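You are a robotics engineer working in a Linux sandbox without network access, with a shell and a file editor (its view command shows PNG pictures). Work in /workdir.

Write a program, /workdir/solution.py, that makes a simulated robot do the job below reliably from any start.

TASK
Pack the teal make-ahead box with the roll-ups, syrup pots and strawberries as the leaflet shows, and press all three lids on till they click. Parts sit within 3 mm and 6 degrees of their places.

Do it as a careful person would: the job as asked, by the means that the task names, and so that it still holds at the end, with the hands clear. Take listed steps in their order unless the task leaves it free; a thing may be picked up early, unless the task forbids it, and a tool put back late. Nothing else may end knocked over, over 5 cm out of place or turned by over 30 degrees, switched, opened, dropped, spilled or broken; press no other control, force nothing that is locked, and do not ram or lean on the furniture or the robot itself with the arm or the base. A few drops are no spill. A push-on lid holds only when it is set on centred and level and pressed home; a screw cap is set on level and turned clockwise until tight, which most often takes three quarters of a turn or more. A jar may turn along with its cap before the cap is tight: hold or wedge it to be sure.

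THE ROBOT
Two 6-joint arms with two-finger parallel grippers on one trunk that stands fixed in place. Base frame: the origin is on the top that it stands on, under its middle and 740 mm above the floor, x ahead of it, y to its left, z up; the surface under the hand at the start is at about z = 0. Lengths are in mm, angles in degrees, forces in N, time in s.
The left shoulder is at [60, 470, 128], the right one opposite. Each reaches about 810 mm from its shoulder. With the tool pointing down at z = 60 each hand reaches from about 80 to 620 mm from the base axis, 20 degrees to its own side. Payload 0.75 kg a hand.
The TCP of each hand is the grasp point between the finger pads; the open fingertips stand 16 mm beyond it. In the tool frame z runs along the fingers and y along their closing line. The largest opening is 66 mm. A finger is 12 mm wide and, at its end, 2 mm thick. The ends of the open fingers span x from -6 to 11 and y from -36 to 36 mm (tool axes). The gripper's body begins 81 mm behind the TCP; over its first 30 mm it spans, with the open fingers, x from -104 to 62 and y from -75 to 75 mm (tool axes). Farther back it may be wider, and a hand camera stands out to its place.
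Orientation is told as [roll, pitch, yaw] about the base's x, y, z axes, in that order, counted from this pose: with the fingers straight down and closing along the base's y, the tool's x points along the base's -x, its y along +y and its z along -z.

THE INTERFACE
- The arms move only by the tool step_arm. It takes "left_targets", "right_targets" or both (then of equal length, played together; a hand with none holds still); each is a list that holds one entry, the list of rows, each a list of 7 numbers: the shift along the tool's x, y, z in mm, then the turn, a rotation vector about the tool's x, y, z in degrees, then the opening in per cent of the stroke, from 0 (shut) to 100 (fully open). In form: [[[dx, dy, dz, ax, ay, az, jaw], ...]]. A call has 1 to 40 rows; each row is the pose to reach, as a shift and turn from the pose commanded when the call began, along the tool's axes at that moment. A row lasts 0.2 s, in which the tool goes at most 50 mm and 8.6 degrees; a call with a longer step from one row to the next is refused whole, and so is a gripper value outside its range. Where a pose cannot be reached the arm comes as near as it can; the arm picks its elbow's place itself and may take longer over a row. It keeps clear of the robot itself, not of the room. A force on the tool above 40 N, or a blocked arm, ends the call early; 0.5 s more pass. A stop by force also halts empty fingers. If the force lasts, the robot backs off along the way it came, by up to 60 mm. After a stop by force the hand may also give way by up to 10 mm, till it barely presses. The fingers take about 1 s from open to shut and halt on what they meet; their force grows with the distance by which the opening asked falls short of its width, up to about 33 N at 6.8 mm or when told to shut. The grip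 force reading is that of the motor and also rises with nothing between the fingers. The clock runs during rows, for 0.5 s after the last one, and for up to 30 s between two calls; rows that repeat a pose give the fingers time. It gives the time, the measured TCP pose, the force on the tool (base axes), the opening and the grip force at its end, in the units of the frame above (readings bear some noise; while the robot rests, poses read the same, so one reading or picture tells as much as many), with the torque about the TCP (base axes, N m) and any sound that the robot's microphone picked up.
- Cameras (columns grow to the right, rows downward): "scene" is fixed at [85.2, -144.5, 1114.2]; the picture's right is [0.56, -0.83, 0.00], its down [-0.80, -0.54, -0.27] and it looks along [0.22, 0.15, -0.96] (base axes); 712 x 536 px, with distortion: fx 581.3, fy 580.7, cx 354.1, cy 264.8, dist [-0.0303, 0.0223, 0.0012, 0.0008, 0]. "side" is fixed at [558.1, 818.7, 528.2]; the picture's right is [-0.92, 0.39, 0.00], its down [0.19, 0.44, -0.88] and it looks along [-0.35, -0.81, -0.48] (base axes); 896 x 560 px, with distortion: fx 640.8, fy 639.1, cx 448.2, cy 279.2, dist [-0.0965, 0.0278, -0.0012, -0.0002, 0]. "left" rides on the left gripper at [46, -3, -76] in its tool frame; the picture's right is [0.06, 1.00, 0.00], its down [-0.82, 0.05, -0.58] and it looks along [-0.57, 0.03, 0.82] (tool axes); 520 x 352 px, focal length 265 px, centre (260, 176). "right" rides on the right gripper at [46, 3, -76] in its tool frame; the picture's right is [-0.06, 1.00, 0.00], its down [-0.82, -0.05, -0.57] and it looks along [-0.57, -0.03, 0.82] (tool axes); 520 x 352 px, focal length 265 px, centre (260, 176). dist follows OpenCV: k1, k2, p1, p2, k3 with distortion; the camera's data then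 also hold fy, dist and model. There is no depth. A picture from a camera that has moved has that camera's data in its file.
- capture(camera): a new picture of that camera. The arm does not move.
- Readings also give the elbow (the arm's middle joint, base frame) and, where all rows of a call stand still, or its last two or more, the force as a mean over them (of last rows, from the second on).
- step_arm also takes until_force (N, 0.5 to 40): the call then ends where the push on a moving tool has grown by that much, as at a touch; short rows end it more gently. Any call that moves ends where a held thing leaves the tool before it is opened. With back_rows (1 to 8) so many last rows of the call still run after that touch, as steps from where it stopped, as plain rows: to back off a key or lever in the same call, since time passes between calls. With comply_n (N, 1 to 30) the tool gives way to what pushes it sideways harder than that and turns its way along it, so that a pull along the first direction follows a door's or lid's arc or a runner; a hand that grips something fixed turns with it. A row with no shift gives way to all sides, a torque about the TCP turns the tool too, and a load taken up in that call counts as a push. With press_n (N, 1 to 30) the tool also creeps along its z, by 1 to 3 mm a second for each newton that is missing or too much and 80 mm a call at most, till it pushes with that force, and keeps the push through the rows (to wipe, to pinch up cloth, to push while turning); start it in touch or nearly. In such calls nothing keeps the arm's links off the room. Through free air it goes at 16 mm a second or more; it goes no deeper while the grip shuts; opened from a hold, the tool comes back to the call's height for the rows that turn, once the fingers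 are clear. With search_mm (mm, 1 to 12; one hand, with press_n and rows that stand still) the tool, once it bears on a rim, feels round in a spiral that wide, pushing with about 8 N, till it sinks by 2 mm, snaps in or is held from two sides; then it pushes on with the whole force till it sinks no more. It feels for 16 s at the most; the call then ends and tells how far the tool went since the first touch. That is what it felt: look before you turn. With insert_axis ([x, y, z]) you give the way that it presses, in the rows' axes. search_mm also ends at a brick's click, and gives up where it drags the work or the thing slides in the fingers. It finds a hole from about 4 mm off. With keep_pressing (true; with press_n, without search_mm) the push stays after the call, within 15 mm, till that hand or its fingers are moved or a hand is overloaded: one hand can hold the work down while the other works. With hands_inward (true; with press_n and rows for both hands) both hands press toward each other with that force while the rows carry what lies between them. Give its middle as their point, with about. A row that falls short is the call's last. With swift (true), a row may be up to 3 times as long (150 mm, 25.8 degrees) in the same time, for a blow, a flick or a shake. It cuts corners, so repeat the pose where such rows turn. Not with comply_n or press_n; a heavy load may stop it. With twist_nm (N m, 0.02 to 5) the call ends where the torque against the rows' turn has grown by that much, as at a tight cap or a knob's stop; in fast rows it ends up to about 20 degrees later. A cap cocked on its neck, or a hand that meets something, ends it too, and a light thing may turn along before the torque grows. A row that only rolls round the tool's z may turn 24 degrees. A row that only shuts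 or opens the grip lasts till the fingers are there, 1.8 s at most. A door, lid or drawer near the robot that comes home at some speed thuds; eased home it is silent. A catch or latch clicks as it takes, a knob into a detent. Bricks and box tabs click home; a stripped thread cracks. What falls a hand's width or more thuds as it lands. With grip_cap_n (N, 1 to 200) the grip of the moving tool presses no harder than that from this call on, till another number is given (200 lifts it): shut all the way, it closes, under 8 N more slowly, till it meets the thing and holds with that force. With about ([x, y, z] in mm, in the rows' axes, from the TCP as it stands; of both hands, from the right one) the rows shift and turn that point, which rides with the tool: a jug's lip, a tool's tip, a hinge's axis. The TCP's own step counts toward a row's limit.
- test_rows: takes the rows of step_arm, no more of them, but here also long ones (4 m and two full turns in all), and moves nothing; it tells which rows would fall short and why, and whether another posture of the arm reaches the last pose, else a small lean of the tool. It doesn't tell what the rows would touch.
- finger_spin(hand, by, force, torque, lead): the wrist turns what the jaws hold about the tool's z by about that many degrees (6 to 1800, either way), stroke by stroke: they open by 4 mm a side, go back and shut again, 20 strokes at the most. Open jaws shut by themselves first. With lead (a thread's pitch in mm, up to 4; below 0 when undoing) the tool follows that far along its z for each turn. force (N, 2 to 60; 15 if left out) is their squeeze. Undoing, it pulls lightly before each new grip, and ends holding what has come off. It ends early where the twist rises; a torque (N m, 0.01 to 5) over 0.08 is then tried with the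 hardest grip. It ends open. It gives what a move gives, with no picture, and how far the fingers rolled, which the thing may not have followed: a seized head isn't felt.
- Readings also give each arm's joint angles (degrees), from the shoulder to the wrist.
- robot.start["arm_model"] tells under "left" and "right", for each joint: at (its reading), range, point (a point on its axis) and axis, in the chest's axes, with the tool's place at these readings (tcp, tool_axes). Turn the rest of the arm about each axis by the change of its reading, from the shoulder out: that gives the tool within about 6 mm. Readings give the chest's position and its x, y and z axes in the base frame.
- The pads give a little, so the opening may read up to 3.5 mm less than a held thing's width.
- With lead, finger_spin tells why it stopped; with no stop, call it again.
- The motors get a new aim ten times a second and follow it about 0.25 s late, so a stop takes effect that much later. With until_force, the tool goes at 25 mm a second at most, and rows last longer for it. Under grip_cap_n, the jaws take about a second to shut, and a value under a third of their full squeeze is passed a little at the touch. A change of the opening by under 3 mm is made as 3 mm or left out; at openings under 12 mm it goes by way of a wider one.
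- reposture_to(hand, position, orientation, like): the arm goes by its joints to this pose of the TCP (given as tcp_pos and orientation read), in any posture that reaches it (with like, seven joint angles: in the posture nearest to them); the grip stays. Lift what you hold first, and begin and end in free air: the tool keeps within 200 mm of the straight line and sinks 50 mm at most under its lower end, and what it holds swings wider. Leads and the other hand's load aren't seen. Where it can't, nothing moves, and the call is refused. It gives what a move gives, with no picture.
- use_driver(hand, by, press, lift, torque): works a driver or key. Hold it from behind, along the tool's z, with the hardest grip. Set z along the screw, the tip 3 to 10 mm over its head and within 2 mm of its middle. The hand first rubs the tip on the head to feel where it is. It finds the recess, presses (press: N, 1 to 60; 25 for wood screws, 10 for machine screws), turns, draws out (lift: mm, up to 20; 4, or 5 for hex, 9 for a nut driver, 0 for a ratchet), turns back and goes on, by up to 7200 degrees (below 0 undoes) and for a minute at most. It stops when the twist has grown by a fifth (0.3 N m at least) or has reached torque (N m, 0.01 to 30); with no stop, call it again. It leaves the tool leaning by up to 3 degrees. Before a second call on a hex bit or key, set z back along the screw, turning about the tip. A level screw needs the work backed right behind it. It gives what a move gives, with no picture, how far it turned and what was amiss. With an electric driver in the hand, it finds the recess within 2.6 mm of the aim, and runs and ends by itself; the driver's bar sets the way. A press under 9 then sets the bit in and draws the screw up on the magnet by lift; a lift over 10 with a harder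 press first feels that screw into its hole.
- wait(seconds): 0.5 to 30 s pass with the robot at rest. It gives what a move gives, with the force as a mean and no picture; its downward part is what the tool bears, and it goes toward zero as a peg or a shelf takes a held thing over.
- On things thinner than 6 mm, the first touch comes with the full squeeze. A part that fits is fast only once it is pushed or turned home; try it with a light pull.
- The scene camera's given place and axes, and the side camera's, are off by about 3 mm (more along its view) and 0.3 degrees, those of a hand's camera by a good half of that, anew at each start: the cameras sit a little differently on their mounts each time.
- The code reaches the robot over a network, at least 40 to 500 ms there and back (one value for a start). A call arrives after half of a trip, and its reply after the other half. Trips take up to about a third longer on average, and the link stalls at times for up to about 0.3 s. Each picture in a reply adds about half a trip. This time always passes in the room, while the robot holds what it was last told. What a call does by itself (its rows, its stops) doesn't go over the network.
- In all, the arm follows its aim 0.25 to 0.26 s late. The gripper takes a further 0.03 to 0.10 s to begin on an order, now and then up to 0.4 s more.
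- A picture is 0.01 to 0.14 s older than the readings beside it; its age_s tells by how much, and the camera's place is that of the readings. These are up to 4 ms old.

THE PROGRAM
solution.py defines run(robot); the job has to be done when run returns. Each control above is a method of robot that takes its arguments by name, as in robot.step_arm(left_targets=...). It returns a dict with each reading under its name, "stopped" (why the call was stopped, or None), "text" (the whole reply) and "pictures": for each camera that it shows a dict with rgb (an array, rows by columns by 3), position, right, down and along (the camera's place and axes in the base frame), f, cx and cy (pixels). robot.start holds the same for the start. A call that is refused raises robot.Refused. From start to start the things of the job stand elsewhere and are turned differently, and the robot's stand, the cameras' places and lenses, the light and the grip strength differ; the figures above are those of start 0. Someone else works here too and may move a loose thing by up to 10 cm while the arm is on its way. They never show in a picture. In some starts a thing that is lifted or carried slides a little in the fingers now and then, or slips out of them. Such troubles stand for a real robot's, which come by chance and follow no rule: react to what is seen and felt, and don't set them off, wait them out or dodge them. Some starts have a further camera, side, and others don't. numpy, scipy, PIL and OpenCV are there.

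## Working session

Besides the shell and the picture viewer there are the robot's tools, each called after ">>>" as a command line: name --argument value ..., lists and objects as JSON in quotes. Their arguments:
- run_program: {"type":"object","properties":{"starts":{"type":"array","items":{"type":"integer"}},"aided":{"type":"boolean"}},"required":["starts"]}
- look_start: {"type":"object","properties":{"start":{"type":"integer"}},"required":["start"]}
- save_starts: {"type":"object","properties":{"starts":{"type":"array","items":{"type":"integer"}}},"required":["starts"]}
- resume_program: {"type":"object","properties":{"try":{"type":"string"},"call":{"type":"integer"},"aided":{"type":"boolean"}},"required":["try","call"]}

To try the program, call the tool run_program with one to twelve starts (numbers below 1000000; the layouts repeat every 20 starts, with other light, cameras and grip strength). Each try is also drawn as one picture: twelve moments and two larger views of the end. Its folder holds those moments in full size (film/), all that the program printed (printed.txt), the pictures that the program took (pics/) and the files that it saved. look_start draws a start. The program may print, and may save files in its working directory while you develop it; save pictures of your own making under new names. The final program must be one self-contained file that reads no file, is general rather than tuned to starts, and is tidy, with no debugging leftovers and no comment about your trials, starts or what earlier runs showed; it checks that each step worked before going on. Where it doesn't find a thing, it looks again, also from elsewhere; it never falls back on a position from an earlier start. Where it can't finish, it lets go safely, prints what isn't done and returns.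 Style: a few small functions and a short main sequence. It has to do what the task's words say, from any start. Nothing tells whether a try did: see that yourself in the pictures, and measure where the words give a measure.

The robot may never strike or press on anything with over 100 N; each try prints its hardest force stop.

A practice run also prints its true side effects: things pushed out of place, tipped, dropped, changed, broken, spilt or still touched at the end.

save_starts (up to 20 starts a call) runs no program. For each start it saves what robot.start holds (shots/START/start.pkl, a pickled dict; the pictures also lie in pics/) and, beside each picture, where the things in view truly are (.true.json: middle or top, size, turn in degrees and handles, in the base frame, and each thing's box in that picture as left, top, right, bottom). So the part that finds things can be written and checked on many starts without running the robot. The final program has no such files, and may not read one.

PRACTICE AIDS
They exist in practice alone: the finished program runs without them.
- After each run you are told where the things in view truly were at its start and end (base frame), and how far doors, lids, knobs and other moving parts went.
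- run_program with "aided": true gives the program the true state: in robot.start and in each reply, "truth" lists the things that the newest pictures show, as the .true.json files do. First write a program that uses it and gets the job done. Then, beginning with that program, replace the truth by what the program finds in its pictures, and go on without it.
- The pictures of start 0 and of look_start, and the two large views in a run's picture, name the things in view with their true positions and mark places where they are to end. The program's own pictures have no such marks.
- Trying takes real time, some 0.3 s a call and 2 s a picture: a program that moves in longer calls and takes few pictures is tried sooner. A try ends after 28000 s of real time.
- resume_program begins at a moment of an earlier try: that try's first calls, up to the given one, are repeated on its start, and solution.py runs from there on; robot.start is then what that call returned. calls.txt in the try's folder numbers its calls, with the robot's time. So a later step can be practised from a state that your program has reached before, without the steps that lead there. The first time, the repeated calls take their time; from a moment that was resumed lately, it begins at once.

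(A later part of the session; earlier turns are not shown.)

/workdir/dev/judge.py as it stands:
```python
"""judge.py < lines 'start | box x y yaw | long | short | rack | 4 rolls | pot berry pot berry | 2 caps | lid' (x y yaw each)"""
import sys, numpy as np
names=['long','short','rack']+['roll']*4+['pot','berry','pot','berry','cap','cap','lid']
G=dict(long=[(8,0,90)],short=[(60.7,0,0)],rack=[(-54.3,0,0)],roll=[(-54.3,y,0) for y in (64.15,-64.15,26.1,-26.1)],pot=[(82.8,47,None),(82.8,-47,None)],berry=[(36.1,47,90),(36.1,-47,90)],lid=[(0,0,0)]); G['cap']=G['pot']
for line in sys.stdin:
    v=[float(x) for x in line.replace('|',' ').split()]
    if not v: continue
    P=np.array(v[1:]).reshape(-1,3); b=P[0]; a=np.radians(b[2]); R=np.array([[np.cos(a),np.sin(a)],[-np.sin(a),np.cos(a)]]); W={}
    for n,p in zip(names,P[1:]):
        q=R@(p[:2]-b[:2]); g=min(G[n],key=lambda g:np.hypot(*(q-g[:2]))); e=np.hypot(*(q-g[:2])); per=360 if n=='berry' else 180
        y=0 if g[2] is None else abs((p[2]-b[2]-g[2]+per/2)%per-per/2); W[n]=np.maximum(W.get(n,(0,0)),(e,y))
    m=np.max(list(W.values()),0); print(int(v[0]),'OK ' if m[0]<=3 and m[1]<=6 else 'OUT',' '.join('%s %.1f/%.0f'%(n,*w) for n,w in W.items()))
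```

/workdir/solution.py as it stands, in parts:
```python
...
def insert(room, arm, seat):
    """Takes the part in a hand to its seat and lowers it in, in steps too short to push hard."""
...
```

```bash
cd /workdir && grep -n -B32 -A6 "short divider does not go in" runs/065_start227/trace.txt | sed -E 's/(box|long divider|rack|roll-up|pot lid|syrup pot|strawberry|box lid)( NO| \?\?)? (ERR\([^)]*\)|<[^>]*>);? ?//g' | cut -c1-190; echo; for r in runs/065_*; do echo -n "$r: "; grep -h -A8 -E '^-- grasp (long|short)' $r/trace.txt | grep -oE "o[0-9.]+ F.*grip_cap" | cut -d' ' -f1 | tr '\n' ' '; echo; done; diff <(cat dev/src/*.py) dev/final_061.py
```

```text
135-  #114 t=194 r (237.8 -125.8 73.6 | -90.4 tilt 19.9) o2.9 F[0.1, 0.2, -1.7] g28.2    miss [0.3 1.3 1.1]
136-LOOK 42 #115 right 0.3s: short divider ?? <0.40/0.45/1 0.37/0.38/0 0.39/0.45/0>
137--- insert short divider right
138--- carry short divider right
139-  #116 t=196 r (237.7 -124.3 141.3 | -90.6 tilt 20.0) o2.9 F[0.0, -0.8, -2.7] g28.5    miss [ 0.3  1.4 -1.9]
140-  #117 t=200 r (195.5 13.8 143.0 | -90.0 tilt 19.7) o2.9 F[-0.1, -2.4, -0.4] g27.9    miss [-0.6  0.2 -0.2]
141-LOOK 43 #118 right 0.3s: ERR(-4.3 -3.0 -0.1|-0.7); short divider <0.56/0.61/1 0.55/0.57/1> ERR(-4.4 -4.7 0.9|-0.8)
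142-LOOK 44 #119 left 0.4s: ERR(-4.3 -3.1 -0.1|-0.7); short divider <0.98/0.94/0 0.98/0.94/0> ERR(-4.3 -4.7 0.7|-0.8)
143-  #120 t=203 r (196.5 15.5 100.3 | -89.7 tilt 20.8) o2.9 F[1.2, 0.3, 0.8] g28.2    miss [0.5 1.8 0.3]
144-  #121 t=204 r (196.9 13.8 89.5 | -89.6 tilt 21.2) o2.9 F[0.6, 1.1, 1.8] g27.9    miss [ 0.9  0.1 -0.6]
145-LOOK 45 #122 right 0.4s: ERR(-4.3 -3.0 -0.1|-0.7); short divider <0.75/0.78/0 0.78/0.80/0> ERR(-4.4 -3.8 1.0|-0.6)
146-LOOK 46 #123 left 0.5s: ERR(-4.3 -3.1 -0.1|-0.7); short divider <1.00/0.95/0 1.00/0.95/0> ERR(-4.4 -3.7 0.8|-0.6)
147-  #124 t=206 r (196.6 13.0 88.6 | -89.7 tilt 20.7) o2.9 F[-1.6, -3.5, -0.1] g28.2    miss [ 0.7 -0.6  0.5] OFF [ 0.8 41.2  0.2]
148-  #125 t=207 r (196.8 14.1 84.9 | -89.8 tilt 20.8) o2.9 F[-0.5, -5.0, 8.5] g28.5    miss [0.9 0.5 4.3]
149-LOOK 47 #126 right 0.4s: ERR(-4.2 -3.0 -0.1|-0.7); short divider <0.73/0.75/0 0.76/0.78/0> ERR(-5.1 -3.5 1.3|0.1)
150-LOOK 48 #127 left 0.5s: ERR(-4.3 -3.1 -0.1|-0.6); short divider <1.00/0.95/0 1.00/0.95/0> ERR(-5.1 -3.5 1.2|0.2)
151-  #128 t=212 r (196.6 12.4 82.6 | -89.9 tilt 20.4) o2.9 F[0.1, -4.4, 6.9] g27.9    miss [ 0.7 -1.2  1.9]
152-LOOK 49 #129 right 0.4s: ERR(-4.1 -2.9 -0.1|-0.6); short divider <0.71/0.73/0 0.72/0.74/0> ERR(-4.2 -4.5 1.3|-0.0)
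153-LOOK 50 #130 left 0.4s: ERR(-4.1 -2.8 -0.1|-0.6); short divider <1.00/0.96/0 1.00/0.96/0> ERR(-4.2 -4.4 1.2|-0.0) OFF [ 0.9 35.3  0.5]
154-  #131 t=214 r (197.4 14.6 81.7 | -89.8 tilt 20.9) o2.9 F[-0.7, -10.2, 12.6] g27.1    miss [1.3 0.8 8. ]
155-  #132 t=217 r (197.4 14.8 81.3 | -89.8 tilt 20.9) o2.9 F[-1.1, -7.7, 14.6] g27.7    miss [1.3 1.  7.6]
156-LOOK 51 #133 right 0.3s: d[-2.9  0.6  0.  -0.  -0.   0.1] ERR(-4.6 -2.9 -0.1|-0.5); short divider <0.71/0.73/0 0.74/0.76/0> ERR(-4.2 -3.4 0.8|-0.0)
157-LOOK 52 #134 left 0.4s: ERR(-4.7 -3.1 -0.1|-0.5); short divider <1.00/0.96/0 1.00/0.96/0> ERR(-4.2 -3.4 0.7|0.0)
158-  #135 t=221 r (198.2 19.0 81.2 | -89.6 tilt 20.7) o2.9 F[0.5, -5.5, 8.2] g28.3    miss [1.5 2.4 7.4]
159-LOOK 53 #136 right 0.3s: d[-4.4  1.   0.  -0.  -0.   0.1] ERR(-4.8 -2.6 -0.1|-0.3); short divider <0.71/0.74/0 0.79/0.79/1> ERR(-4.4 -3.3 0.5|0.1)
160-LOOK 54 #137 left 0.4s: ERR(-4.9 -2.7 -0.1|-0.3); short divider <0.99/0.93/0 1.00/0.94/0> ERR(-4.4 -4.3 0.5|0.1)
161-  #138 t=225 r (198.5 21.9 81.2 | -89.8 tilt 20.7) o2.9 F[-0.1, -4.8, 6.5] g27.9    miss [0.8 0.8 7.4]
162-LOOK 55 #139 right 0.3s: d[-3.3  0.7  0.  -0.  -0.   0.1] ERR(-4.3 -2.4 -0.1|-0.1); short divider <0.71/0.74/0 0.79/0.79/1> ERR(-4.1 -4.2 0.5|-0.0)
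163-LOOK 56 #140 left 0.4s: ERR(-4.4 -2.6 -0.1|-0.1); short divider <0.97/0.92/0 1.00/0.94/0> ERR(-4.1 -4.2 0.4|0.0)
164-  #141 t=230 r (196.3 23.4 77.5 | -89.3 tilt 20.0) o2.9 F[1.5, -1.2, -0.2] g28.3    miss [-2.1 -0.8  3.5]
165-LOOK 57 #142 right 0.3s: ERR(-4.2 -2.6 -0.1|-0.6); short divider <0.68/0.70/0 0.71/0.74/1> ERR(-4.8 -4.2 0.6|-0.5)
166-LOOK 58 #143 left 0.4s: ERR(-4.3 -2.5 -0.1|-0.6); short divider <0.92/0.87/0 1.00/0.95/1> ERR(-4.8 -4.2 0.5|-0.4)
167:PRINT Setback: the short divider does not go in
168-
169--- recover
170-  #144 t=231 r (196.2 23.3 77.1 | -89.4 tilt 20.0) o2.9 F[0.6, -0.2, 1.7] g28.0   
171-  #145 t=233 r (192.9 -0.3 127.8 | -89.3 tilt 19.1) o2.9 F[-0.1, 1.8, -1.0] g28.0   
172-  #146 t=234 r (192.9 -0.4 128.0 | -89.3 tilt 19.1) o2.9 F[1.2, 1.6, -0.7] g28.2   
173--- insert short divider right

runs/065_start222: o11.0 o2.7 
runs/065_start223: o11.1 o2.8 
runs/065_start224: o11.0 o2.9 
runs/065_start225: o11.0 o2.8 
runs/065_start226: o11.2 o2.9 
runs/065_start227: o11.2 o2.9 
runs/065_start228: o11.2 o10.9 o2.9 
runs/065_start229: o11.3 o2.7 
runs/065_start230: o11.1 o2.7 
runs/065_start231: o11.2 o2.9 
436d435
< BERRY_CROWN = (-5.7, 0.3, 31.5)           # its highest point, on whichever side it rests
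965d963
< SLIDES = (-39, -26, -13, 13, 26, 39)      # how far along its length a plate is tried, since its ends are faint
984c982
<         self.tumbles = 0          # how often it would not be rolled back
---
>         self.tumbles = 0
1148,1162d1145
<     def slide(self, shot, plate):
<         """Moves a plate that is seen broadside on along its length, if its ends fit clearly better there."""
<         along, across = abs(inv(plate.place()) @ shot.camera.place())[:2, 3]
<         first, start, slack = self.fit(shot, plate), plate.pose, variances(6, 0, 0, 0, 0, 0)
<         if not first or first.score > 0.8 or across < 0.7 * along:
<             return
<         scores = {0: max(0.7, first.score + 0.12)}
<         for x in SLIDES:
<             plate.pose = start @ level(x)
<             fit = self.fit(shot, plate, slack)
<             scores[x] = fit.score if fit else 0
<         best = max(scores, key=scores.get)
<         plate.pose = start @ level(best)
<         plate.loosen(slack * bool(best))
< 
1174,1175d1156
<             if thing.kind.plate and thing in focus and thing.parent is not self.box:
<                 self.slide(shot, thing)
1191,1201c1172,1179
<     def check_seeds(self, name, berry, least):
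<         """Learns how a berry has rolled since the same camera saw it from the same side, if its seeds fit this well."""
<         if not self.look(name, berry)[berry] or len(berry.seeds) <= 20:
<             return False
<         camera, view, _ = self.shots[name]
<         T = inv(camera.place()) @ berry.place()
<         scores = [seed_score(view, berry.seeds, T @ rest @ BERRY_AXIS) for rest in BERRY_RESTS]
<         scores[0] += 0.2
<         if max(scores) > least:
<             berry.keel = BERRY_RESTS[np.argmax(scores)]
<         return max(scores) > least
---
>     def check_seeds(self, name, berry):
>         """Tells by the seeds whether a berry has rolled over since the same camera saw it from the same side."""
>         if berry.tumbles < 3 and self.look(name, berry)[berry] and len(berry.seeds) > 20:
>             camera, view, _ = self.shots[name]
>             T = inv(camera.place()) @ berry.place()
>             scores = [seed_score(view, berry.seeds, T @ rest @ BERRY_AXIS) for rest in BERRY_RESTS]
>             if max(scores) > max(1.05, scores[0] + 0.2):
>                 berry.keel, berry.tumbles = BERRY_RESTS[np.argmax(scores)], berry.tumbles + 1
1203,1204c1181,1182
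<     def gaps(self, shape, T, but):
<         """How near a shape at T comes to each of the things in the room."""
---
>     def clearance(self, shape, T, but):
>         """How near a shape at T comes to the things in the room."""
1209,1210c1187,1188
<                 gaps.append(min(body.gap(carried(there, shape.points)), shape.gap(carried(inv(there), body.points))))
<         return np.array(gaps)
---
>                 gaps += [body.gap(carried(there, shape.points)), shape.gap(carried(inv(there), body.points))]
>         return min(gaps)
1266c1244
<             slid = [best.place @ level(x) for x in SLIDES if kind.plate and best.score > 0.2]
---
>             slid = [best.place @ level(x) for x in (-39, -26, -13, 13, 26, 39) if kind.plate and best.score > 0.2]
1472c1450
<     return next((spot for spot in spots if room.gaps(slab, spot, room.box).min() > 12), upright(room.box.place(), 0))
---
>     return next((spot for spot in spots if room.clearance(slab, spot, room.box) > 12), upright(room.box.place(), 0))
1477c1455
<     return room.gaps(hand_shape(round(jaw)), tool, thing).min()
---
>     return room.clearance(hand_shape(round(jaw)), tool, thing)
1483,1484c1461,1462
<     crowding = np.array([np.maximum(2 - room.gaps(hand_shape(round(jaw)), tool, thing), 0).sum() for jaw in jaws])
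<     return jaws[np.argmax(crowding <= crowding.min() + 0.3)]
---
>     gaps = np.array([elbow_room(room, thing, tool, jaw) for jaw in jaws])
>     return jaws[np.argmax(gaps >= min(2, gaps.max() - 0.3))]
1704,1734d1681
< def stroke(arm, berry, depth):
<     """Draws the fingertips over the top of a berry so that it rolls back; gives the way that it should have gone."""
<     place, turn = berry.place(), np.radians((4, 3, 0) - twist(berry.keel)[3:])
<     way = place[:3, :3] @ np.cross(turn, (0, 0, BERRY.top / 2))
<     start = pose(carried(place, BERRY_CROWN) - way / 2 - carried(arm.pose, PAD)) @ arm.pose
<     end = pose(2 * way) @ start
<     arm.set_jaw(4)
<     arm.move(raised(start, 6), pace=8)
<     arm.move(raised(start, -depth), pace=2, touch=True)
<     arm.move(raised(end, -depth), raised(end, 10), pace=1.5, touch=True)
<     return way
< 
< 
< def roll_back(room, arm, berry):
<     """Looks whether a berry has rolled over as it was let go, and strokes it back, more firmly each time."""
<     lookout, jaw = arm.pose, arm.jaw
<     room.check_seeds(arm.side, berry, 0.8)
<     for depth in (2.5, 3.5, 4.5):
<         if not berry.rolled():
<             return
<         place, keel, way = berry.place(), berry.keel, stroke(arm, berry, depth)
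<         arm.move(lookout, pace=8)
<         arm.set_jaw(jaw)
<         for guess in (pose(way) @ place, place):
<             berry.rest(guess, BERRY.doubt(2.5, 0.8, 0.8), berry.parent)
<             berry.keel = keel
<             if room.check_seeds(arm.side, berry, 1.1):
<                 break
<     berry.tumbles += berry.rolled()
< 
< 
1741,1742c1688,1689
<     if thing.kind is BERRY and thing.tumbles < 3:
<         roll_back(room, arm, thing)
---
>     if thing.kind is BERRY:
>         room.check_seeds(arm.side, thing)
```

```bash
cd /workdir && cat dev/src/*.py > solution.py && cp solution.py dev/final_066.py && cp -r dev/src dev/src_066 && cd w && python3 -c "import sys; sys.path.insert(0,'..'); import solution" && awk 'length>120' ../solution.py | wc -l; grep -nE "truth|open\(|pickle|DBG" ../solution.py
```

```text
0
```

>>> run_program --starts '[232,233,234,235,236,237,238,239,240,241,255,273]' --aided false

```text
start 232: the program ran to its end; ended at 1011 s after 593 calls; force stops 0; side effects: none; picture: runs/066_start232/film.png
truly, at the start (base frame, mm): make-ahead box middle [266.0, -33.0, 28.0], turned -7.0 degrees; long divider middle [283.0, -260.0, 27.0], turned -90.0 degrees; short divider middle [243.0, -225.0, 27.0], turned -90.0 degrees; roll-up rack middle [410.0, 380.0, 24.0], turned -90.0 degrees; french toast roll-up middle [484.0, 225.0, 22.0], turned -90.0 degrees; french toast roll-up middle [428.0, 225.0, 22.0], turned -90.0 degrees; french toast roll-up middle [372.0, 225.0, 22.0], turned -90.0 degrees; french toast roll-up middle [316.0, 225.0, 22.0], turned -90.0 degrees; syrup pot middle [260.0, 410.0, 21.0], turned -90.0 degrees; garnish strawberry middle [253.0, 260.0, 21.0], turned -90.0 degrees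; syrup pot middle [260.0, 335.0, 21.0], turned -90.0 degrees; garnish strawberry middle [253.0, 185.0, 21.0], turned -90.0 degrees; syrup pot lid middle [135.0, -312.0, 5.0], turned -47.0 degrees; syrup pot lid middle [255.0, -425.0, 9.0], turned -90.0 degrees; make-ahead box lid middle [415.0, -315.0, 18.0], turned -90.0 degrees; roll-up tray middle [365.0, 295.0, 9.0], turned -90.0 degrees
truly, at the end (base frame, mm): make-ahead box middle [197.0, 1.0, 28.0], turned -90.0 degrees; long divider middle [197.0, -6.0, 27.0], turned 0.0 degrees; short divider middle [197.0, -60.0, 27.0], turned -90.0 degrees; roll-up rack middle [197.0, 55.0, 24.0], turned -90.0 degrees; french toast roll-up middle [223.0, 55.0, 21.0], turned -90.0 degrees; french toast roll-up middle [172.0, 56.0, 21.0], turned -90.0 degrees; french toast roll-up middle [262.0, 56.0, 21.0], turned -90.0 degrees; french toast roll-up middle [132.0, 56.0, 21.0], turned -90.0 degrees; syrup pot middle [150.0, -81.0, 21.0], turned -135.0 degrees; garnish strawberry middle [150.0, -33.0, 20.0], turned -2.0 degrees; syrup pot middle [244.0, -80.0, 21.0], turned -101.0 degrees; garnish strawberry middle [243.0, -33.0, 20.0], turned 2.0 degrees; syrup pot lid middle [244.0, -80.0, 35.0], turned 11.0 degrees; syrup pot lid middle [150.0, -81.0, 35.0], turned -30.0 degrees; make-ahead box lid middle [197.0, 1.0, 63.0], turned -90.0 degrees; box lid tray middle [365.0, -315.0, 8.0], turned -90.0 degrees
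Setback: the syrup pot is not where it was
The box is packed and its three lids have clicked.

start 233: the program ran to its end; ended at 1101 s after 609 calls; force stops 0; side effects: none; picture: runs/066_start233/film.png
truly, at the start (base frame, mm): make-ahead box middle [271.0, -3.0, 28.0], turned 164.0 degrees; long divider middle [283.0, -260.0, 27.0], turned -90.0 degrees; short divider middle [243.0, -225.0, 27.0], turned -90.0 degrees; roll-up rack middle [410.0, 380.0, 24.0], turned -90.0 degrees; french toast roll-up middle [484.0, 225.0, 22.0], turned -90.0 degrees; french toast roll-up middle [428.0, 225.0, 22.0], turned -90.0 degrees; french toast roll-up middle [372.0, 225.0, 22.0], turned -90.0 degrees; french toast roll-up middle [316.0, 225.0, 22.0], turned -90.0 degrees; syrup pot middle [260.0, 410.0, 21.0], turned -90.0 degrees; garnish strawberry middle [253.0, 260.0, 21.0], turned -90.0 degrees; syrup pot middle [260.0, 335.0, 21.0], turned -90.0 degrees; garnish strawberry middle [253.0, 185.0, 21.0], turned -90.0 degrees; syrup pot lid middle [98.0, -278.0, 5.0], turned -92.0 degrees; syrup pot lid middle [267.0, -443.0, 9.0], turned -104.0 degrees; make-ahead box lid middle [415.0, -315.0, 18.0], turned -90.0 degrees; roll-up tray middle [365.0, 295.0, 9.0], turned -90.0 degrees
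truly, at the end (base frame, mm): make-ahead box middle [197.0, 4.0, 28.0], turned -90.0 degrees; long divider middle [197.0, -3.0, 27.0], turned 180.0 degrees; short divider middle [196.0, -56.0, 27.0], turned -90.0 degrees; roll-up rack middle [197.0, 58.0, 24.0], turned -90.0 degrees; french toast roll-up middle [224.0, 58.0, 21.0], turned 90.0 degrees; french toast roll-up middle [170.0, 59.0, 21.0], turned -90.0 degrees; french toast roll-up middle [262.0, 58.0, 21.0], turned -90.0 degrees; french toast roll-up middle [132.0, 59.0, 21.0], turned -91.0 degrees; syrup pot middle [150.0, -78.0, 21.0], turned -123.0 degrees; garnish strawberry middle [152.0, -32.0, 20.0], turned 0.0 degrees; syrup pot middle [243.0, -79.0, 21.0], turned -44.0 degrees; garnish strawberry middle [244.0, -30.0, 20.0], turned -1.0 degrees; syrup pot lid middle [244.0, -78.0, 36.0], turned -53.0 degrees; syrup pot lid middle [150.0, -78.0, 35.0], turned -59.0 degrees; make-ahead box lid middle [197.0, 4.0, 63.0], turned -90.0 degrees; box lid tray middle [365.0, -315.0, 8.0], turned -90.0 degrees
The box is packed and its three lids have clicked.

start 234: the program ran to its end; ended at 1032 s after 648 calls; force stops 0; side effects: none; picture: runs/066_start234/film.png
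truly, at the start (base frame, mm): make-ahead box middle [345.0, 90.0, 28.0], turned -90.0 degrees; long divider middle [283.0, -160.0, 27.0], turned -90.0 degrees; short divider middle [243.0, -125.0, 27.0], turned -90.0 degrees; roll-up rack middle [410.0, 480.0, 24.0], turned -90.0 degrees; french toast roll-up middle [484.0, 325.0, 22.0], turned -90.0 degrees; french toast roll-up middle [428.0, 325.0, 22.0], turned -90.0 degrees; french toast roll-up middle [372.0, 325.0, 22.0], turned -90.0 degrees; french toast roll-up middle [316.0, 325.0, 22.0], turned -90.0 degrees; syrup pot middle [260.0, 510.0, 21.0], turned -90.0 degrees; garnish strawberry middle [253.0, 360.0, 21.0], turned -90.0 degrees; syrup pot middle [260.0, 435.0, 21.0], turned -90.0 degrees; garnish strawberry middle [253.0, 285.0, 21.0], turned -90.0 degrees; syrup pot lid middle [74.0, -246.0, 5.0], turned 179.0 degrees; syrup pot lid middle [255.0, -325.0, 9.0], turned -90.0 degrees; make-ahead box lid middle [415.0, -215.0, 18.0], turned -90.0 degrees; roll-up tray middle [365.0, 395.0, 9.0], turned -90.0 degrees
truly, at the end (base frame, mm): make-ahead box middle [201.0, 70.0, 28.0], turned -90.0 degrees; long divider middle [201.0, 62.0, 27.0], turned -180.0 degrees; short divider middle [202.0, 10.0, 27.0], turned -90.0 degrees; roll-up rack middle [200.0, 124.0, 24.0], turned -89.0 degrees; french toast roll-up middle [225.0, 125.0, 21.0], turned -89.0 degrees; french toast roll-up middle [173.0, 124.0, 21.0], turned -89.0 degrees; french toast roll-up middle [265.0, 125.0, 21.0], turned -89.0 degrees; french toast roll-up middle [135.0, 123.0, 21.0], turned -89.0 degrees; syrup pot middle [154.0, -13.0, 21.0], turned 165.0 degrees; garnish strawberry middle [154.0, 35.0, 20.0], turned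 0.0 degrees; syrup pot middle [249.0, -12.0, 21.0], turned -134.0 degrees; garnish strawberry middle [247.0, 33.0, 20.0], turned 2.0 degrees; syrup pot lid middle [249.0, -12.0, 35.0], turned -119.0 degrees; syrup pot lid middle [154.0, -13.0, 36.0], turned -46.0 degrees; make-ahead box lid middle [201.0, 70.0, 62.0], turned -90.0 degrees; roll-up tray middle [365.0, 395.0, 9.0], turned -90.0 degrees
Setback: the box is not where it was
The box is packed and its three lids have clicked.

start 235: the program ran to its end; ended at 1098 s after 663 calls; force stops 0; side effects: none; picture: runs/066_start235/film.png
truly, at the start (base frame, mm): make-ahead box middle [336.0, -10.0, 28.0], turned -84.0 degrees; long divider middle [283.0, -260.0, 27.0], turned -90.0 degrees; short divider middle [243.0, -225.0, 27.0], turned -90.0 degrees; roll-up rack middle [410.0, 380.0, 24.0], turned -90.0 degrees; french toast roll-up middle [484.0, 225.0, 22.0], turned -90.0 degrees; french toast roll-up middle [428.0, 225.0, 22.0], turned -90.0 degrees; french toast roll-up middle [372.0, 225.0, 22.0], turned -90.0 degrees; french toast roll-up middle [316.0, 225.0, 22.0], turned -90.0 degrees; syrup pot middle [254.0, 420.0, 21.0], turned -49.0 degrees; garnish strawberry middle [253.0, 260.0, 21.0], turned -90.0 degrees; syrup pot middle [260.0, 335.0, 21.0], turned -90.0 degrees; garnish strawberry middle [253.0, 185.0, 21.0], turned -90.0 degrees; syrup pot lid middle [132.0, -354.0, 5.0], turned 161.0 degrees; syrup pot lid middle [255.0, -425.0, 9.0], turned -90.0 degrees; make-ahead box lid middle [415.0, -315.0, 18.0], turned -90.0 degrees; roll-up tray middle [365.0, 295.0, 9.0], turned -90.0 degrees
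truly, at the end (base frame, mm): make-ahead box middle [191.0, 6.0, 28.0], turned -90.0 degrees; long divider middle [191.0, -2.0, 27.0], turned 0.0 degrees; short divider middle [192.0, -54.0, 27.0], turned -90.0 degrees; roll-up rack middle [192.0, 61.0, 24.0], turned -90.0 degrees; french toast roll-up middle [219.0, 61.0, 21.0], turned 90.0 degrees; french toast roll-up middle [165.0, 60.0, 21.0], turned -90.0 degrees; french toast roll-up middle [256.0, 60.0, 21.0], turned -90.0 degrees; french toast roll-up middle [127.0, 61.0, 21.0], turned -90.0 degrees; syrup pot middle [145.0, -77.0, 21.0], turned -111.0 degrees; garnish strawberry middle [144.0, -31.0, 20.0], turned 2.0 degrees; syrup pot middle [239.0, -76.0, 21.0], turned -61.0 degrees; garnish strawberry middle [239.0, -29.0, 20.0], turned 0.0 degrees; syrup pot lid middle [239.0, -76.0, 35.0], turned -124.0 degrees; syrup pot lid middle [145.0, -76.0, 36.0], turned -15.0 degrees; make-ahead box lid middle [192.0, 6.0, 63.0], turned -90.0 degrees; box lid tray middle [365.0, -315.0, 8.0], turned -90.0 degrees
Setback: stopped in row 4 (right hand): the held thing left the tool; the commanded pose is now the measured one
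The box is packed and its three lids have clicked.

start 236: the program ran to its end; ended at 1089 s after 611 calls; force stops 0; side effects: none; picture: runs/066_start236/film.png
truly, at the start (base frame, mm): make-ahead box middle [338.0, 88.0, 28.0], turned -96.0 degrees; long divider middle [283.0, -160.0, 27.0], turned -90.0 degrees; short divider middle [243.0, -125.0, 27.0], turned -90.0 degrees; roll-up rack middle [410.0, 480.0, 24.0], turned -90.0 degrees; french toast roll-up middle [484.0, 325.0, 22.0], turned -90.0 degrees; french toast roll-up middle [428.0, 325.0, 22.0], turned -90.0 degrees; french toast roll-up middle [372.0, 325.0, 22.0], turned -90.0 degrees; french toast roll-up middle [316.0, 325.0, 22.0], turned -90.0 degrees; syrup pot middle [281.0, 517.0, 21.0], turned -117.0 degrees; garnish strawberry middle [253.0, 360.0, 21.0], turned -90.0 degrees; syrup pot middle [260.0, 435.0, 21.0], turned -90.0 degrees; garnish strawberry middle [253.0, 285.0, 21.0], turned -90.0 degrees; syrup pot lid middle [75.0, -299.0, 5.0], turned -66.0 degrees; syrup pot lid middle [247.0, -334.0, 9.0], turned -33.0 degrees; make-ahead box lid middle [415.0, -215.0, 18.0], turned -90.0 degrees; roll-up tray middle [365.0, 395.0, 9.0], turned -90.0 degrees
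truly, at the end (base frame, mm): make-ahead box middle [199.0, 77.0, 28.0], turned -90.0 degrees; long divider middle [199.0, 69.0, 27.0], turned -180.0 degrees; short divider middle [199.0, 17.0, 27.0], turned -90.0 degrees; roll-up rack middle [199.0, 132.0, 24.0], turned -90.0 degrees; french toast roll-up middle [223.0, 131.0, 21.0], turned -90.0 degrees; french toast roll-up middle [174.0, 130.0, 21.0], turned -90.0 degrees; french toast roll-up middle [263.0, 132.0, 21.0], turned -90.0 degrees; french toast roll-up middle [134.0, 132.0, 21.0], turned -90.0 degrees; syrup pot middle [152.0, -6.0, 21.0], turned 138.0 degrees; garnish strawberry middle [152.0, 40.0, 20.0], turned -1.0 degrees; syrup pot middle [246.0, -5.0, 21.0], turned -149.0 degrees; garnish strawberry middle [246.0, 42.0, 20.0], turned -1.0 degrees; syrup pot lid middle [152.0, -6.0, 36.0], turned -50.0 degrees; syrup pot lid middle [246.0, -5.0, 35.0], turned 13.0 degrees; make-ahead box lid middle [198.0, 77.0, 63.0], turned -90.0 degrees; roll-up tray middle [366.0, 394.0, 9.0], turned -91.0 degrees
Setback: the pot lid is not where it was
Setback: the pot lid is not where it was
The box is packed and its three lids have clicked.

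start 237: the program ran to its end; ended at 1237 s after 608 calls; force stops 0; side effects: none; picture: runs/066_start237/film.png
truly, at the start (base frame, mm): make-ahead box middle [348.0, -3.0, 28.0], turned -1.0 degrees; long divider middle [205.0, -293.0, 23.0], turned 92.0 degrees; short divider middle [243.0, -225.0, 27.0], turned -90.0 degrees; roll-up rack middle [410.0, 380.0, 24.0], turned -90.0 degrees; french toast roll-up middle [484.0, 225.0, 22.0], turned -90.0 degrees; french toast roll-up middle [428.0, 225.0, 22.0], turned -90.0 degrees; french toast roll-up middle [372.0, 225.0, 22.0], turned -90.0 degrees; french toast roll-up middle [316.0, 225.0, 22.0], turned -90.0 degrees; syrup pot middle [260.0, 410.0, 21.0], turned -90.0 degrees; garnish strawberry middle [253.0, 260.0, 21.0], turned -90.0 degrees; syrup pot middle [260.0, 335.0, 21.0], turned -90.0 degrees; garnish strawberry middle [253.0, 185.0, 21.0], turned -90.0 degrees; syrup pot lid middle [100.0, -339.0, 5.0], turned -159.0 degrees; syrup pot lid middle [255.0, -425.0, 9.0], turned -90.0 degrees; make-ahead box lid middle [415.0, -315.0, 18.0], turned -90.0 degrees; roll-up tray middle [365.0, 295.0, 9.0], turned -90.0 degrees
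truly, at the end (base frame, mm): make-ahead box middle [193.0, 6.0, 28.0], turned -90.0 degrees; long divider middle [193.0, -2.0, 27.0], turned 0.0 degrees; short divider middle [193.0, -54.0, 27.0], turned -90.0 degrees; roll-up rack middle [194.0, 60.0, 24.0], turned -91.0 degrees; french toast roll-up middle [221.0, 59.0, 21.0], turned 89.0 degrees; french toast roll-up middle [169.0, 62.0, 21.0], turned -91.0 degrees; french toast roll-up middle [259.0, 59.0, 21.0], turned -91.0 degrees; french toast roll-up middle [130.0, 61.0, 21.0], turned -90.0 degrees; syrup pot middle [146.0, -76.0, 21.0], turned -138.0 degrees; garnish strawberry middle [146.0, -29.0, 20.0], turned -1.0 degrees; syrup pot middle [240.0, -77.0, 21.0], turned -45.0 degrees; garnish strawberry middle [240.0, -30.0, 20.0], turned -1.0 degrees; syrup pot lid middle [240.0, -77.0, 35.0], turned -84.0 degrees; syrup pot lid middle [146.0, -76.0, 35.0], turned -31.0 degrees; make-ahead box lid middle [193.0, 6.0, 62.0], turned -90.0 degrees; box lid tray middle [365.0, -315.0, 8.0], turned -90.0 degrees
Setback: the long divider is not where it was
The box is packed and its three lids have clicked.

start 238: the program ran to its end; ended at 1155 s after 720 calls; force stops 0; side effects: none; picture: runs/066_start238/film.png
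truly, at the start (base frame, mm): make-ahead box middle [339.0, 92.0, 28.0], turned 7.0 degrees; long divider middle [162.0, -201.0, 23.0], turned -113.0 degrees; short divider middle [243.0, -125.0, 27.0], turned -90.0 degrees; roll-up rack middle [410.0, 480.0, 24.0], turned -90.0 degrees; french toast roll-up middle [484.0, 325.0, 22.0], turned -90.0 degrees; french toast roll-up middle [428.0, 325.0, 22.0], turned -90.0 degrees; french toast roll-up middle [372.0, 325.0, 22.0], turned -90.0 degrees; french toast roll-up middle [316.0, 325.0, 22.0], turned -90.0 degrees; syrup pot middle [260.0, 510.0, 21.0], turned -90.0 degrees; garnish strawberry middle [253.0, 360.0, 21.0], turned -90.0 degrees; syrup pot middle [260.0, 435.0, 21.0], turned -90.0 degrees; garnish strawberry middle [253.0, 285.0, 21.0], turned -90.0 degrees; syrup pot lid middle [245.0, -245.0, 9.0], turned -90.0 degrees; syrup pot lid middle [255.0, -325.0, 9.0], turned -90.0 degrees; make-ahead box lid middle [415.0, -215.0, 18.0], turned -90.0 degrees; box lid tray middle [365.0, -215.0, 8.0], turned -90.0 degrees
truly, at the end (base frame, mm): make-ahead box middle [198.0, 76.0, 28.0], turned -90.0 degrees; long divider middle [198.0, 68.0, 27.0], turned 0.0 degrees; short divider middle [197.0, 15.0, 27.0], turned -90.0 degrees; roll-up rack middle [199.0, 131.0, 24.0], turned -90.0 degrees; french toast roll-up middle [224.0, 130.0, 21.0], turned -90.0 degrees; french toast roll-up middle [174.0, 130.0, 21.0], turned -90.0 degrees; french toast roll-up middle [262.0, 130.0, 21.0], turned -90.0 degrees; french toast roll-up middle [134.0, 130.0, 21.0], turned -90.0 degrees; syrup pot middle [151.0, -6.0, 21.0], turned 179.0 degrees; garnish strawberry middle [150.0, 37.0, 20.0], turned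 -16.0 degrees; syrup pot middle [245.0, -7.0, 21.0], turned -111.0 degrees; garnish strawberry middle [244.0, 38.0, 20.0], turned 5.0 degrees; syrup pot lid middle [245.0, -7.0, 35.0], turned -75.0 degrees; syrup pot lid middle [151.0, -6.0, 35.0], turned -52.0 degrees; make-ahead box lid middle [198.0, 75.0, 63.0], turned -90.0 degrees; roll-up tray middle [365.0, 395.0, 9.0], turned -90.0 degrees
Setback: the short divider does not go in
Setback: the syrup pot is not where it was
Setback: stopped in row 6 (left hand): the held thing left the tool; the commanded pose is now the measured one
The box is packed and its three lids have clicked.

start 239: the program ran to its end; ended at 1102 s after 604 calls; force stops 0; side effects: none; picture: runs/066_start239/film.png
truly, at the start (base frame, mm): make-ahead box middle [299.0, -30.0, 28.0], turned 3.0 degrees; long divider middle [283.0, -260.0, 27.0], turned -90.0 degrees; short divider middle [243.0, -225.0, 27.0], turned -90.0 degrees; roll-up rack middle [410.0, 380.0, 24.0], turned -90.0 degrees; french toast roll-up middle [484.0, 225.0, 22.0], turned -90.0 degrees; french toast roll-up middle [428.0, 225.0, 22.0], turned -90.0 degrees; french toast roll-up middle [372.0, 225.0, 22.0], turned -90.0 degrees; french toast roll-up middle [316.0, 225.0, 22.0], turned -90.0 degrees; syrup pot middle [260.0, 410.0, 21.0], turned -90.0 degrees; garnish strawberry middle [253.0, 260.0, 21.0], turned -90.0 degrees; syrup pot middle [260.0, 335.0, 21.0], turned -90.0 degrees; garnish strawberry middle [253.0, 185.0, 21.0], turned -90.0 degrees; syrup pot lid middle [94.0, -338.0, 5.0], turned -48.0 degrees; syrup pot lid middle [255.0, -425.0, 9.0], turned -90.0 degrees; make-ahead box lid middle [415.0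, -315.0, 18.0], turned -90.0 degrees; roll-up tray middle [365.0, 295.0, 9.0], turned -90.0 degrees
truly, at the end (base frame, mm): make-ahead box middle [192.0, 4.0, 28.0], turned -90.0 degrees; long divider middle [193.0, -4.0, 27.0], turned 0.0 degrees; short divider middle [192.0, -56.0, 27.0], turned -90.0 degrees; roll-up rack middle [193.0, 58.0, 24.0], turned -91.0 degrees; french toast roll-up middle [220.0, 56.0, 21.0], turned 89.0 degrees; french toast roll-up middle [167.0, 58.0, 21.0], turned -91.0 degrees; french toast roll-up middle [258.0, 57.0, 21.0], turned -91.0 degrees; french toast roll-up middle [128.0, 59.0, 21.0], turned -91.0 degrees; syrup pot middle [145.0, -78.0, 21.0], turned -104.0 degrees; garnish strawberry middle [145.0, -31.0, 20.0], turned -2.0 degrees; syrup pot middle [238.0, -79.0, 21.0], turned -44.0 degrees; garnish strawberry middle [240.0, -34.0, 20.0], turned -1.0 degrees; syrup pot lid middle [239.0, -79.0, 36.0], turned 28.0 degrees; syrup pot lid middle [145.0, -78.0, 35.0], turned -20.0 degrees; make-ahead box lid middle [192.0, 4.0, 62.0], turned -90.0 degrees; box lid tray middle [365.0, -315.0, 8.0], turned -90.0 degrees
The box is packed and its three lids have clicked.

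start 240: the program ran to its end; ended at 1055 s after 652 calls; force stops 0; side effects: none; picture: runs/066_start240/film.png
truly, at the start (base frame, mm): make-ahead box middle [344.0, -11.0, 28.0], turned -83.0 degrees; long divider middle [283.0, -260.0, 27.0], turned -90.0 degrees; short divider middle [243.0, -225.0, 27.0], turned -90.0 degrees; roll-up rack middle [395.0, 359.0, 24.0], turned 87.0 degrees; french toast roll-up middle [484.0, 225.0, 22.0], turned -90.0 degrees; french toast roll-up middle [428.0, 225.0, 22.0], turned -90.0 degrees; french toast roll-up middle [372.0, 225.0, 22.0], turned -90.0 degrees; french toast roll-up middle [316.0, 225.0, 22.0], turned -90.0 degrees; syrup pot middle [260.0, 410.0, 21.0], turned -90.0 degrees; garnish strawberry middle [253.0, 260.0, 21.0], turned -90.0 degrees; syrup pot middle [260.0, 335.0, 21.0], turned -90.0 degrees; garnish strawberry middle [253.0, 185.0, 21.0], turned -90.0 degrees; syrup pot lid middle [132.0, -285.0, 5.0], turned 85.0 degrees; syrup pot lid middle [264.0, -447.0, 9.0], turned -79.0 degrees; make-ahead box lid middle [415.0, -315.0, 18.0], turned -90.0 degrees; make-ahead box leaflet middle [630.0, -10.0, 133.0], turned -90.0 degrees
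truly, at the end (base frame, mm): make-ahead box middle [186.0, 1.0, 28.0], turned -90.0 degrees; long divider middle [187.0, -6.0, 27.0], turned 0.0 degrees; short divider middle [187.0, -59.0, 27.0], turned -90.0 degrees; roll-up rack middle [187.0, 54.0, 24.0], turned 90.0 degrees; french toast roll-up middle [214.0, 54.0, 21.0], turned 90.0 degrees; french toast roll-up middle [160.0, 55.0, 21.0], turned -90.0 degrees; french toast roll-up middle [252.0, 55.0, 21.0], turned -90.0 degrees; french toast roll-up middle [122.0, 54.0, 21.0], turned -90.0 degrees; syrup pot middle [140.0, -82.0, 21.0], turned -135.0 degrees; garnish strawberry middle [139.0, -34.0, 20.0], turned 1.0 degrees; syrup pot middle [234.0, -82.0, 21.0], turned -60.0 degrees; garnish strawberry middle [233.0, -37.0, 20.0], turned 3.0 degrees; syrup pot lid middle [234.0, -82.0, 36.0], turned 145.0 degrees; syrup pot lid middle [140.0, -82.0, 36.0], turned -33.0 degrees; make-ahead box lid middle [186.0, 1.0, 63.0], turned -90.0 degrees; box lid tray middle [365.0, -315.0, 8.0], turned -90.0 degrees
Setback: the rack is not where it was
The box is packed and its three lids have clicked.

start 241: the program ran to its end; ended at 544 s after 262 calls; force stops 0; side effects: none; picture: runs/066_start241/film.png
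truly, at the start (base frame, mm): make-ahead box middle [362.0, -19.0, 28.0], turned -93.0 degrees; long divider middle [130.0, -268.0, 23.0], turned -130.0 degrees; short divider middle [243.0, -225.0, 27.0], turned -90.0 degrees; roll-up rack middle [410.0, 380.0, 24.0], turned -90.0 degrees; french toast roll-up middle [484.0, 225.0, 22.0], turned -90.0 degrees; french toast roll-up middle [428.0, 225.0, 22.0], turned -90.0 degrees; french toast roll-up middle [372.0, 225.0, 22.0], turned -90.0 degrees; french toast roll-up middle [316.0, 225.0, 22.0], turned -90.0 degrees; syrup pot middle [240.0, 425.0, 21.0], turned 82.0 degrees; garnish strawberry middle [253.0, 260.0, 21.0], turned -90.0 degrees; syrup pot middle [260.0, 335.0, 21.0], turned -90.0 degrees; garnish strawberry middle [253.0, 185.0, 21.0], turned -90.0 degrees; syrup pot lid middle [245.0, -345.0, 9.0], turned -90.0 degrees; syrup pot lid middle [261.0, -447.0, 9.0], turned 12.0 degrees; make-ahead box lid middle [415.0, -315.0, 18.0], turned -90.0 degrees; roll-up tray middle [365.0, 295.0, 9.0], turned -90.0 degrees
truly, at the end (base frame, mm): make-ahead box middle [195.0, 0.0, 28.0], turned -90.0 degrees; long divider middle [195.0, -7.0, 27.0], turned 180.0 degrees; short divider middle [194.0, -60.0, 27.0], turned -91.0 degrees; roll-up rack middle [397.0, 296.0, 45.0], turned -90.0 degrees; french toast roll-up middle [486.0, 225.0, 22.0], turned -90.0 degrees; french toast roll-up middle [428.0, 225.0, 22.0], turned -90.0 degrees; french toast roll-up middle [372.0, 225.0, 22.0], turned -90.0 degrees; french toast roll-up middle [316.0, 225.0, 22.0], turned -90.0 degrees; syrup pot middle [240.0, 425.0, 21.0], turned 82.0 degrees; garnish strawberry middle [253.0, 260.0, 21.0], turned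 -90.0 degrees; syrup pot middle [260.0, 335.0, 21.0], turned -90.0 degrees; garnish strawberry middle [253.0, 185.0, 21.0], turned -90.0 degrees; syrup pot lid middle [245.0, -345.0, 9.0], turned -90.0 degrees; syrup pot lid middle [261.0, -447.0, 9.0], turned 12.0 degrees; make-ahead box lid middle [415.0, -315.0, 18.0], turned -90.0 degrees; box lid tray middle [365.0, -315.0, 8.0], turned -90.0 degrees
Setback: the box is not where it was
Setback: stopped in row 10 (left hand): the held thing left the tool; the commanded pose is now the measured one
Stopped: the rack is nowhere to be seen
Not done: rack, roll-up, roll-up, roll-up, roll-up, syrup pot, syrup pot, pot lid, pot lid, strawberry, strawberry, box lid

start 255: the program ran to its end; ended at 1139 s after 595 calls; force stops 0; side effects: none; picture: runs/066_start255/film.png
truly, at the start (base frame, mm): make-ahead box middle [336.0, -10.0, 28.0], turned -84.0 degrees; long divider middle [283.0, -260.0, 27.0], turned -90.0 degrees; short divider middle [243.0, -225.0, 27.0], turned -90.0 degrees; roll-up rack middle [410.0, 380.0, 24.0], turned -90.0 degrees; french toast roll-up middle [484.0, 225.0, 22.0], turned -90.0 degrees; french toast roll-up middle [428.0, 225.0, 22.0], turned -90.0 degrees; french toast roll-up middle [372.0, 225.0, 22.0], turned -90.0 degrees; french toast roll-up middle [316.0, 225.0, 22.0], turned -90.0 degrees; syrup pot middle [254.0, 420.0, 21.0], turned -49.0 degrees; garnish strawberry middle [253.0, 260.0, 21.0], turned -90.0 degrees; syrup pot middle [260.0, 335.0, 21.0], turned -90.0 degrees; garnish strawberry middle [253.0, 185.0, 21.0], turned -90.0 degrees; syrup pot lid middle [132.0, -354.0, 5.0], turned 161.0 degrees; syrup pot lid middle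 [255.0, -425.0, 9.0], turned -90.0 degrees; make-ahead box lid middle [415.0, -315.0, 18.0], turned -90.0 degrees; roll-up tray middle [365.0, 295.0, 9.0], turned -90.0 degrees
truly, at the end (base frame, mm): make-ahead box middle [191.0, 5.0, 28.0], turned -90.0 degrees; long divider middle [191.0, -3.0, 27.0], turned 0.0 degrees; short divider middle [191.0, -55.0, 27.0], turned -90.0 degrees; roll-up rack middle [191.0, 60.0, 24.0], turned -90.0 degrees; french toast roll-up middle [218.0, 61.0, 21.0], turned 90.0 degrees; french toast roll-up middle [164.0, 60.0, 21.0], turned -90.0 degrees; french toast roll-up middle [256.0, 60.0, 21.0], turned -90.0 degrees; french toast roll-up middle [126.0, 61.0, 21.0], turned -90.0 degrees; syrup pot middle [144.0, -77.0, 21.0], turned -110.0 degrees; garnish strawberry middle [144.0, -31.0, 20.0], turned -1.0 degrees; syrup pot middle [238.0, -77.0, 21.0], turned -61.0 degrees; garnish strawberry middle [237.0, -29.0, 20.0], turned -2.0 degrees; syrup pot lid middle [238.0, -77.0, 35.0], turned -109.0 degrees; syrup pot lid middle [144.0, -77.0, 36.0], turned -30.0 degrees; make-ahead box lid middle [191.0, 5.0, 63.0], turned -90.0 degrees; box lid tray middle [365.0, -315.0, 8.0], turned -90.0 degrees
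The box is packed and its three lids have clicked.

start 273: the program ran to its end; ended at 944 s after 573 calls; force stops 0; side effects: none; picture: runs/066_start273/film.png
truly, at the start (base frame, mm): make-ahead box middle [271.0, -3.0, 28.0], turned 164.0 degrees; long divider middle [283.0, -260.0, 27.0], turned -90.0 degrees; short divider middle [243.0, -225.0, 27.0], turned -90.0 degrees; roll-up rack middle [410.0, 380.0, 24.0], turned -90.0 degrees; french toast roll-up middle [484.0, 225.0, 22.0], turned -90.0 degrees; french toast roll-up middle [428.0, 225.0, 22.0], turned -90.0 degrees; french toast roll-up middle [372.0, 225.0, 22.0], turned -90.0 degrees; french toast roll-up middle [316.0, 225.0, 22.0], turned -90.0 degrees; syrup pot middle [260.0, 410.0, 21.0], turned -90.0 degrees; garnish strawberry middle [253.0, 260.0, 21.0], turned -90.0 degrees; syrup pot middle [260.0, 335.0, 21.0], turned -90.0 degrees; garnish strawberry middle [253.0, 185.0, 21.0], turned -90.0 degrees; syrup pot lid middle [99.0, -278.0, 5.0], turned -92.0 degrees; syrup pot lid middle [267.0, -443.0, 9.0], turned -103.0 degrees; make-ahead box lid middle [415.0, -315.0, 18.0], turned -90.0 degrees; roll-up tray middle [365.0, 295.0, 9.0], turned -90.0 degrees
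truly, at the end (base frame, mm): make-ahead box middle [197.0, 3.0, 28.0], turned -90.0 degrees; long divider middle [197.0, -5.0, 27.0], turned -180.0 degrees; short divider middle [198.0, -57.0, 27.0], turned -90.0 degrees; roll-up rack middle [197.0, 57.0, 24.0], turned -90.0 degrees; french toast roll-up middle [223.0, 56.0, 21.0], turned 90.0 degrees; french toast roll-up middle [170.0, 55.0, 21.0], turned -90.0 degrees; french toast roll-up middle [262.0, 57.0, 21.0], turned -90.0 degrees; french toast roll-up middle [132.0, 57.0, 21.0], turned -90.0 degrees; syrup pot middle [151.0, -80.0, 21.0], turned -136.0 degrees; garnish strawberry middle [151.0, -35.0, 20.0], turned 5.0 degrees; syrup pot middle [245.0, -79.0, 21.0], turned -44.0 degrees; garnish strawberry middle [243.0, -32.0, 20.0], turned 0.0 degrees; syrup pot lid middle [245.0, -79.0, 36.0], turned -48.0 degrees; syrup pot lid middle [152.0, -80.0, 36.0], turned -44.0 degrees; make-ahead box lid middle [197.0, 3.0, 63.0], turned -90.0 degrees; box lid tray middle [365.0, -315.0, 8.0], turned -90.0 degrees
Setback: the strawberry is not where it was
The box is packed and its three lids have clicked.
```

```bash
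cd /workdir; cmp solution.py dev/final_066.py; cat > w/j066.txt <<'EOF'
232 197 1 -90 197 -6 0 197 -60 -90 197 55 -90 223 55 -90 172 56 -90 262 56 -90 132 56 -90 150 -81 0 150 -33 -2 244 -80 0 243 -33 2 244 -80 0 150 -81 0 197 1 -90
233 197 4 -90 197 -3 180 196 -56 -90 197 58 -90 224 58 90 170 59 -90 262 58 -90 132 59 -91 150 -78 0 152 -32 0 243 -79 0 244 -30 -1 244 -78 0 150 -78 0 197 4 -90
234 201 70 -90 201 62 -180 202 10 -90 200 124 -89 225 125 -89 173 124 -89 265 125 -89 135 123 -89 154 -13 0 154 35 0 249 -12 0 247 33 2 249 -12 0 154 -13 0 201 70 -90
235 191 6 -90 191 -2 0 192 -54 -90 192 61 -90 219 61 90 165 60 -90 256 60 -90 127 61 -90 145 -77 0 144 -31 2 239 -76 0 239 -29 0 239 -76 0 145 -76 0 192 6 -90
236 199 77 -90 199 69 -180 199 17 -90 199 132 -90 223 131 -90 174 130 -90 263 132 -90 134 132 -90 152 -6 0 152 40 -1 246 -5 0 246 42 -1 152 -6 0 246 -5 0 198 77 -90
237 193 6 -90 193 -2 0 193 -54 -90 194 60 -91 221 59 89 169 62 -91 259 59 -91 130 61 -90 146 -76 0 146 -29 -1 240 -77 0 240 -30 -1 240 -77 0 146 -76 0 193 6 -90
238 198 76 -90 198 68 0 197 15 -90 199 131 -90 224 130 -90 174 130 -90 262 130 -90 134 130 -90 151 -6 0 150 37 -16 245 -7 0 244 38 5 245 -7 0 151 -6 0 198 75 -90
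239 192 4 -90 193 -4 0 192 -56 -90 193 58 -91 220 56 89 167 58 -91 258 57 -91 128 59 -91 145 -78 0 145 -31 -2 238 -79 0 240 -34 -1 239 -79 0 145 -78 0 192 4 -90
240 186 1 -90 187 -6 0 187 -59 -90 187 54 90 214 54 90 160 55 -90 252 55 -90 122 54 -90 140 -82 0 139 -34 1 234 -82 0 233 -37 3 234 -82 0 140 -82 0 186 1 -90
255 191 5 -90 191 -3 0 191 -55 -90 191 60 -90 218 61 90 164 60 -90 256 60 -90 126 61 -90 144 -77 0 144 -31 -1 238 -77 0 237 -29 -2 238 -77 0 144 -77 0 191 5 -90
273 197 3 -90 197 -5 -180 198 -57 -90 197 57 -90 223 56 90 170 55 -90 262 57 -90 132 57 -90 151 -80 0 151 -35 5 245 -79 0 243 -32 0 245 -79 0 152 -80 0 197 3 -90
EOF
python3 dev/judge.py < w/j066.txt; ls runs/066_start241/pics | wc -l; tail -125 runs/066_start241/calls.txt | head -60 | cut -c1-140; ls runs/066_start241/film
```

```text
232 OK  long 1.0/0 short 0.3/0 rack 0.3/0 roll 1.3/0 pot 1.8/0 berry 2.3/2 cap 1.8/0 lid 0.0/0
233 OK  long 1.0/0 short 1.2/0 rack 0.3/0 roll 1.1/1 pot 1.0/0 berry 2.1/1 cap 0.8/0 lid 0.0/0
234 OK  long 0.0/0 short 1.2/0 rack 1.0/1 roll 2.3/1 pot 1.3/0 berry 1.3/2 cap 1.3/0 lid 0.0/0
235 OK  long 0.0/0 short 1.2/0 rack 1.2/0 roll 2.0/0 pot 1.3/0 berry 1.5/2 cap 1.3/0 lid 1.0/0
236 OK  long 0.0/0 short 0.7/0 rack 0.7/0 roll 2.1/0 pot 0.8/0 berry 1.1/1 cap 0.8/0 lid 1.0/0
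237 OK  long 0.0/0 short 0.7/0 rack 1.0/1 roll 2.7/1 pot 0.8/0 berry 1.1/1 cap 0.8/0 lid 0.0/0
238 OUT long 0.0/0 short 1.0/0 rack 1.2/0 roll 2.1/0 pot 0.8/0 berry 3.1/16 cap 0.8/0 lid 1.0/0
239 OK  long 1.0/0 short 0.7/0 rack 1.0/1 roll 3.0/1 pot 1.0/0 berry 2.1/2 cap 0.8/0 lid 0.0/0
240 OK  long 1.4/0 short 1.2/0 rack 1.6/0 roll 2.3/0 pot 1.0/0 berry 1.9/3 cap 1.0/0 lid 0.0/0
255 OK  long 0.0/0 short 0.7/0 rack 0.7/0 roll 1.9/0 pot 0.8/0 berry 2.3/2 cap 0.8/0 lid 0.0/0
273 OK  long 0.0/0 short 1.2/0 rack 0.3/0 roll 2.5/0 pot 1.3/0 berry 2.1/5 cap 2.0/0 lid 0.0/0
210
138 271.6 s step_arm
139 273.1 s step_arm
140 274.5 s step_arm
141 276.0 s step_arm
142 277.4 s step_arm
143 279.1 s step_arm
144 281.2 s step_arm
145 283.9 s step_arm
146 284.1 s capture
147 286.0 s step_arm
148 286.1 s capture
149 286.8 s capture
150 288.9 s step_arm
151 293.6 s step_arm
152 293.8 s capture
153 295.8 s step_arm
154 296.0 s capture
155 298.1 s step_arm
156 300.0 s step_arm
157 300.2 s capture
158 302.4 s step_arm
159 303.9 s step_arm
160 305.8 s step_arm
161 305.9 s capture
162 308.5 s step_arm
163 311.8 s step_arm
164 312.0 s capture
165 312.7 s capture
166 315.9 s step_arm
167 317.2 s step_arm
168 317.3 s capture
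169 318.0 s capture
170 319.8 s step_arm
171 321.3 s step_arm
172 321.4 s capture
173 322.1 s capture
174 324.0 s step_arm
175 325.3 s step_arm
176 326.6 s step_arm
177 328.1 s step_arm
178 329.4 s step_arm
179 330.9 s step_arm
180 332.6 s step_arm
181 334.5 s step_arm
182 336.5 s step_arm
183 336.7 s capture
184 338.9 s step_arm
185 339.1 s capture
186 339.9 s capture
187 343.4 s step_arm
188 346.5 s step_arm
189 346.7 s capture
190 348.7 s step_arm
191 348.9 s capture
192 351.1 s step_arm
193 353.2 s step_arm
194 353.4 s capture
195 355.6 s step_arm
196 356.9 s step_arm
197 358.8 s step_arm
00_0s.png
01_43s.png
02_61s.png
03_91s.png
04_128s.png
05_163s.png
06_194s.png
07_247s.png
08_312s.png
09_381s.png
10_451s.png
11_544s.png
```

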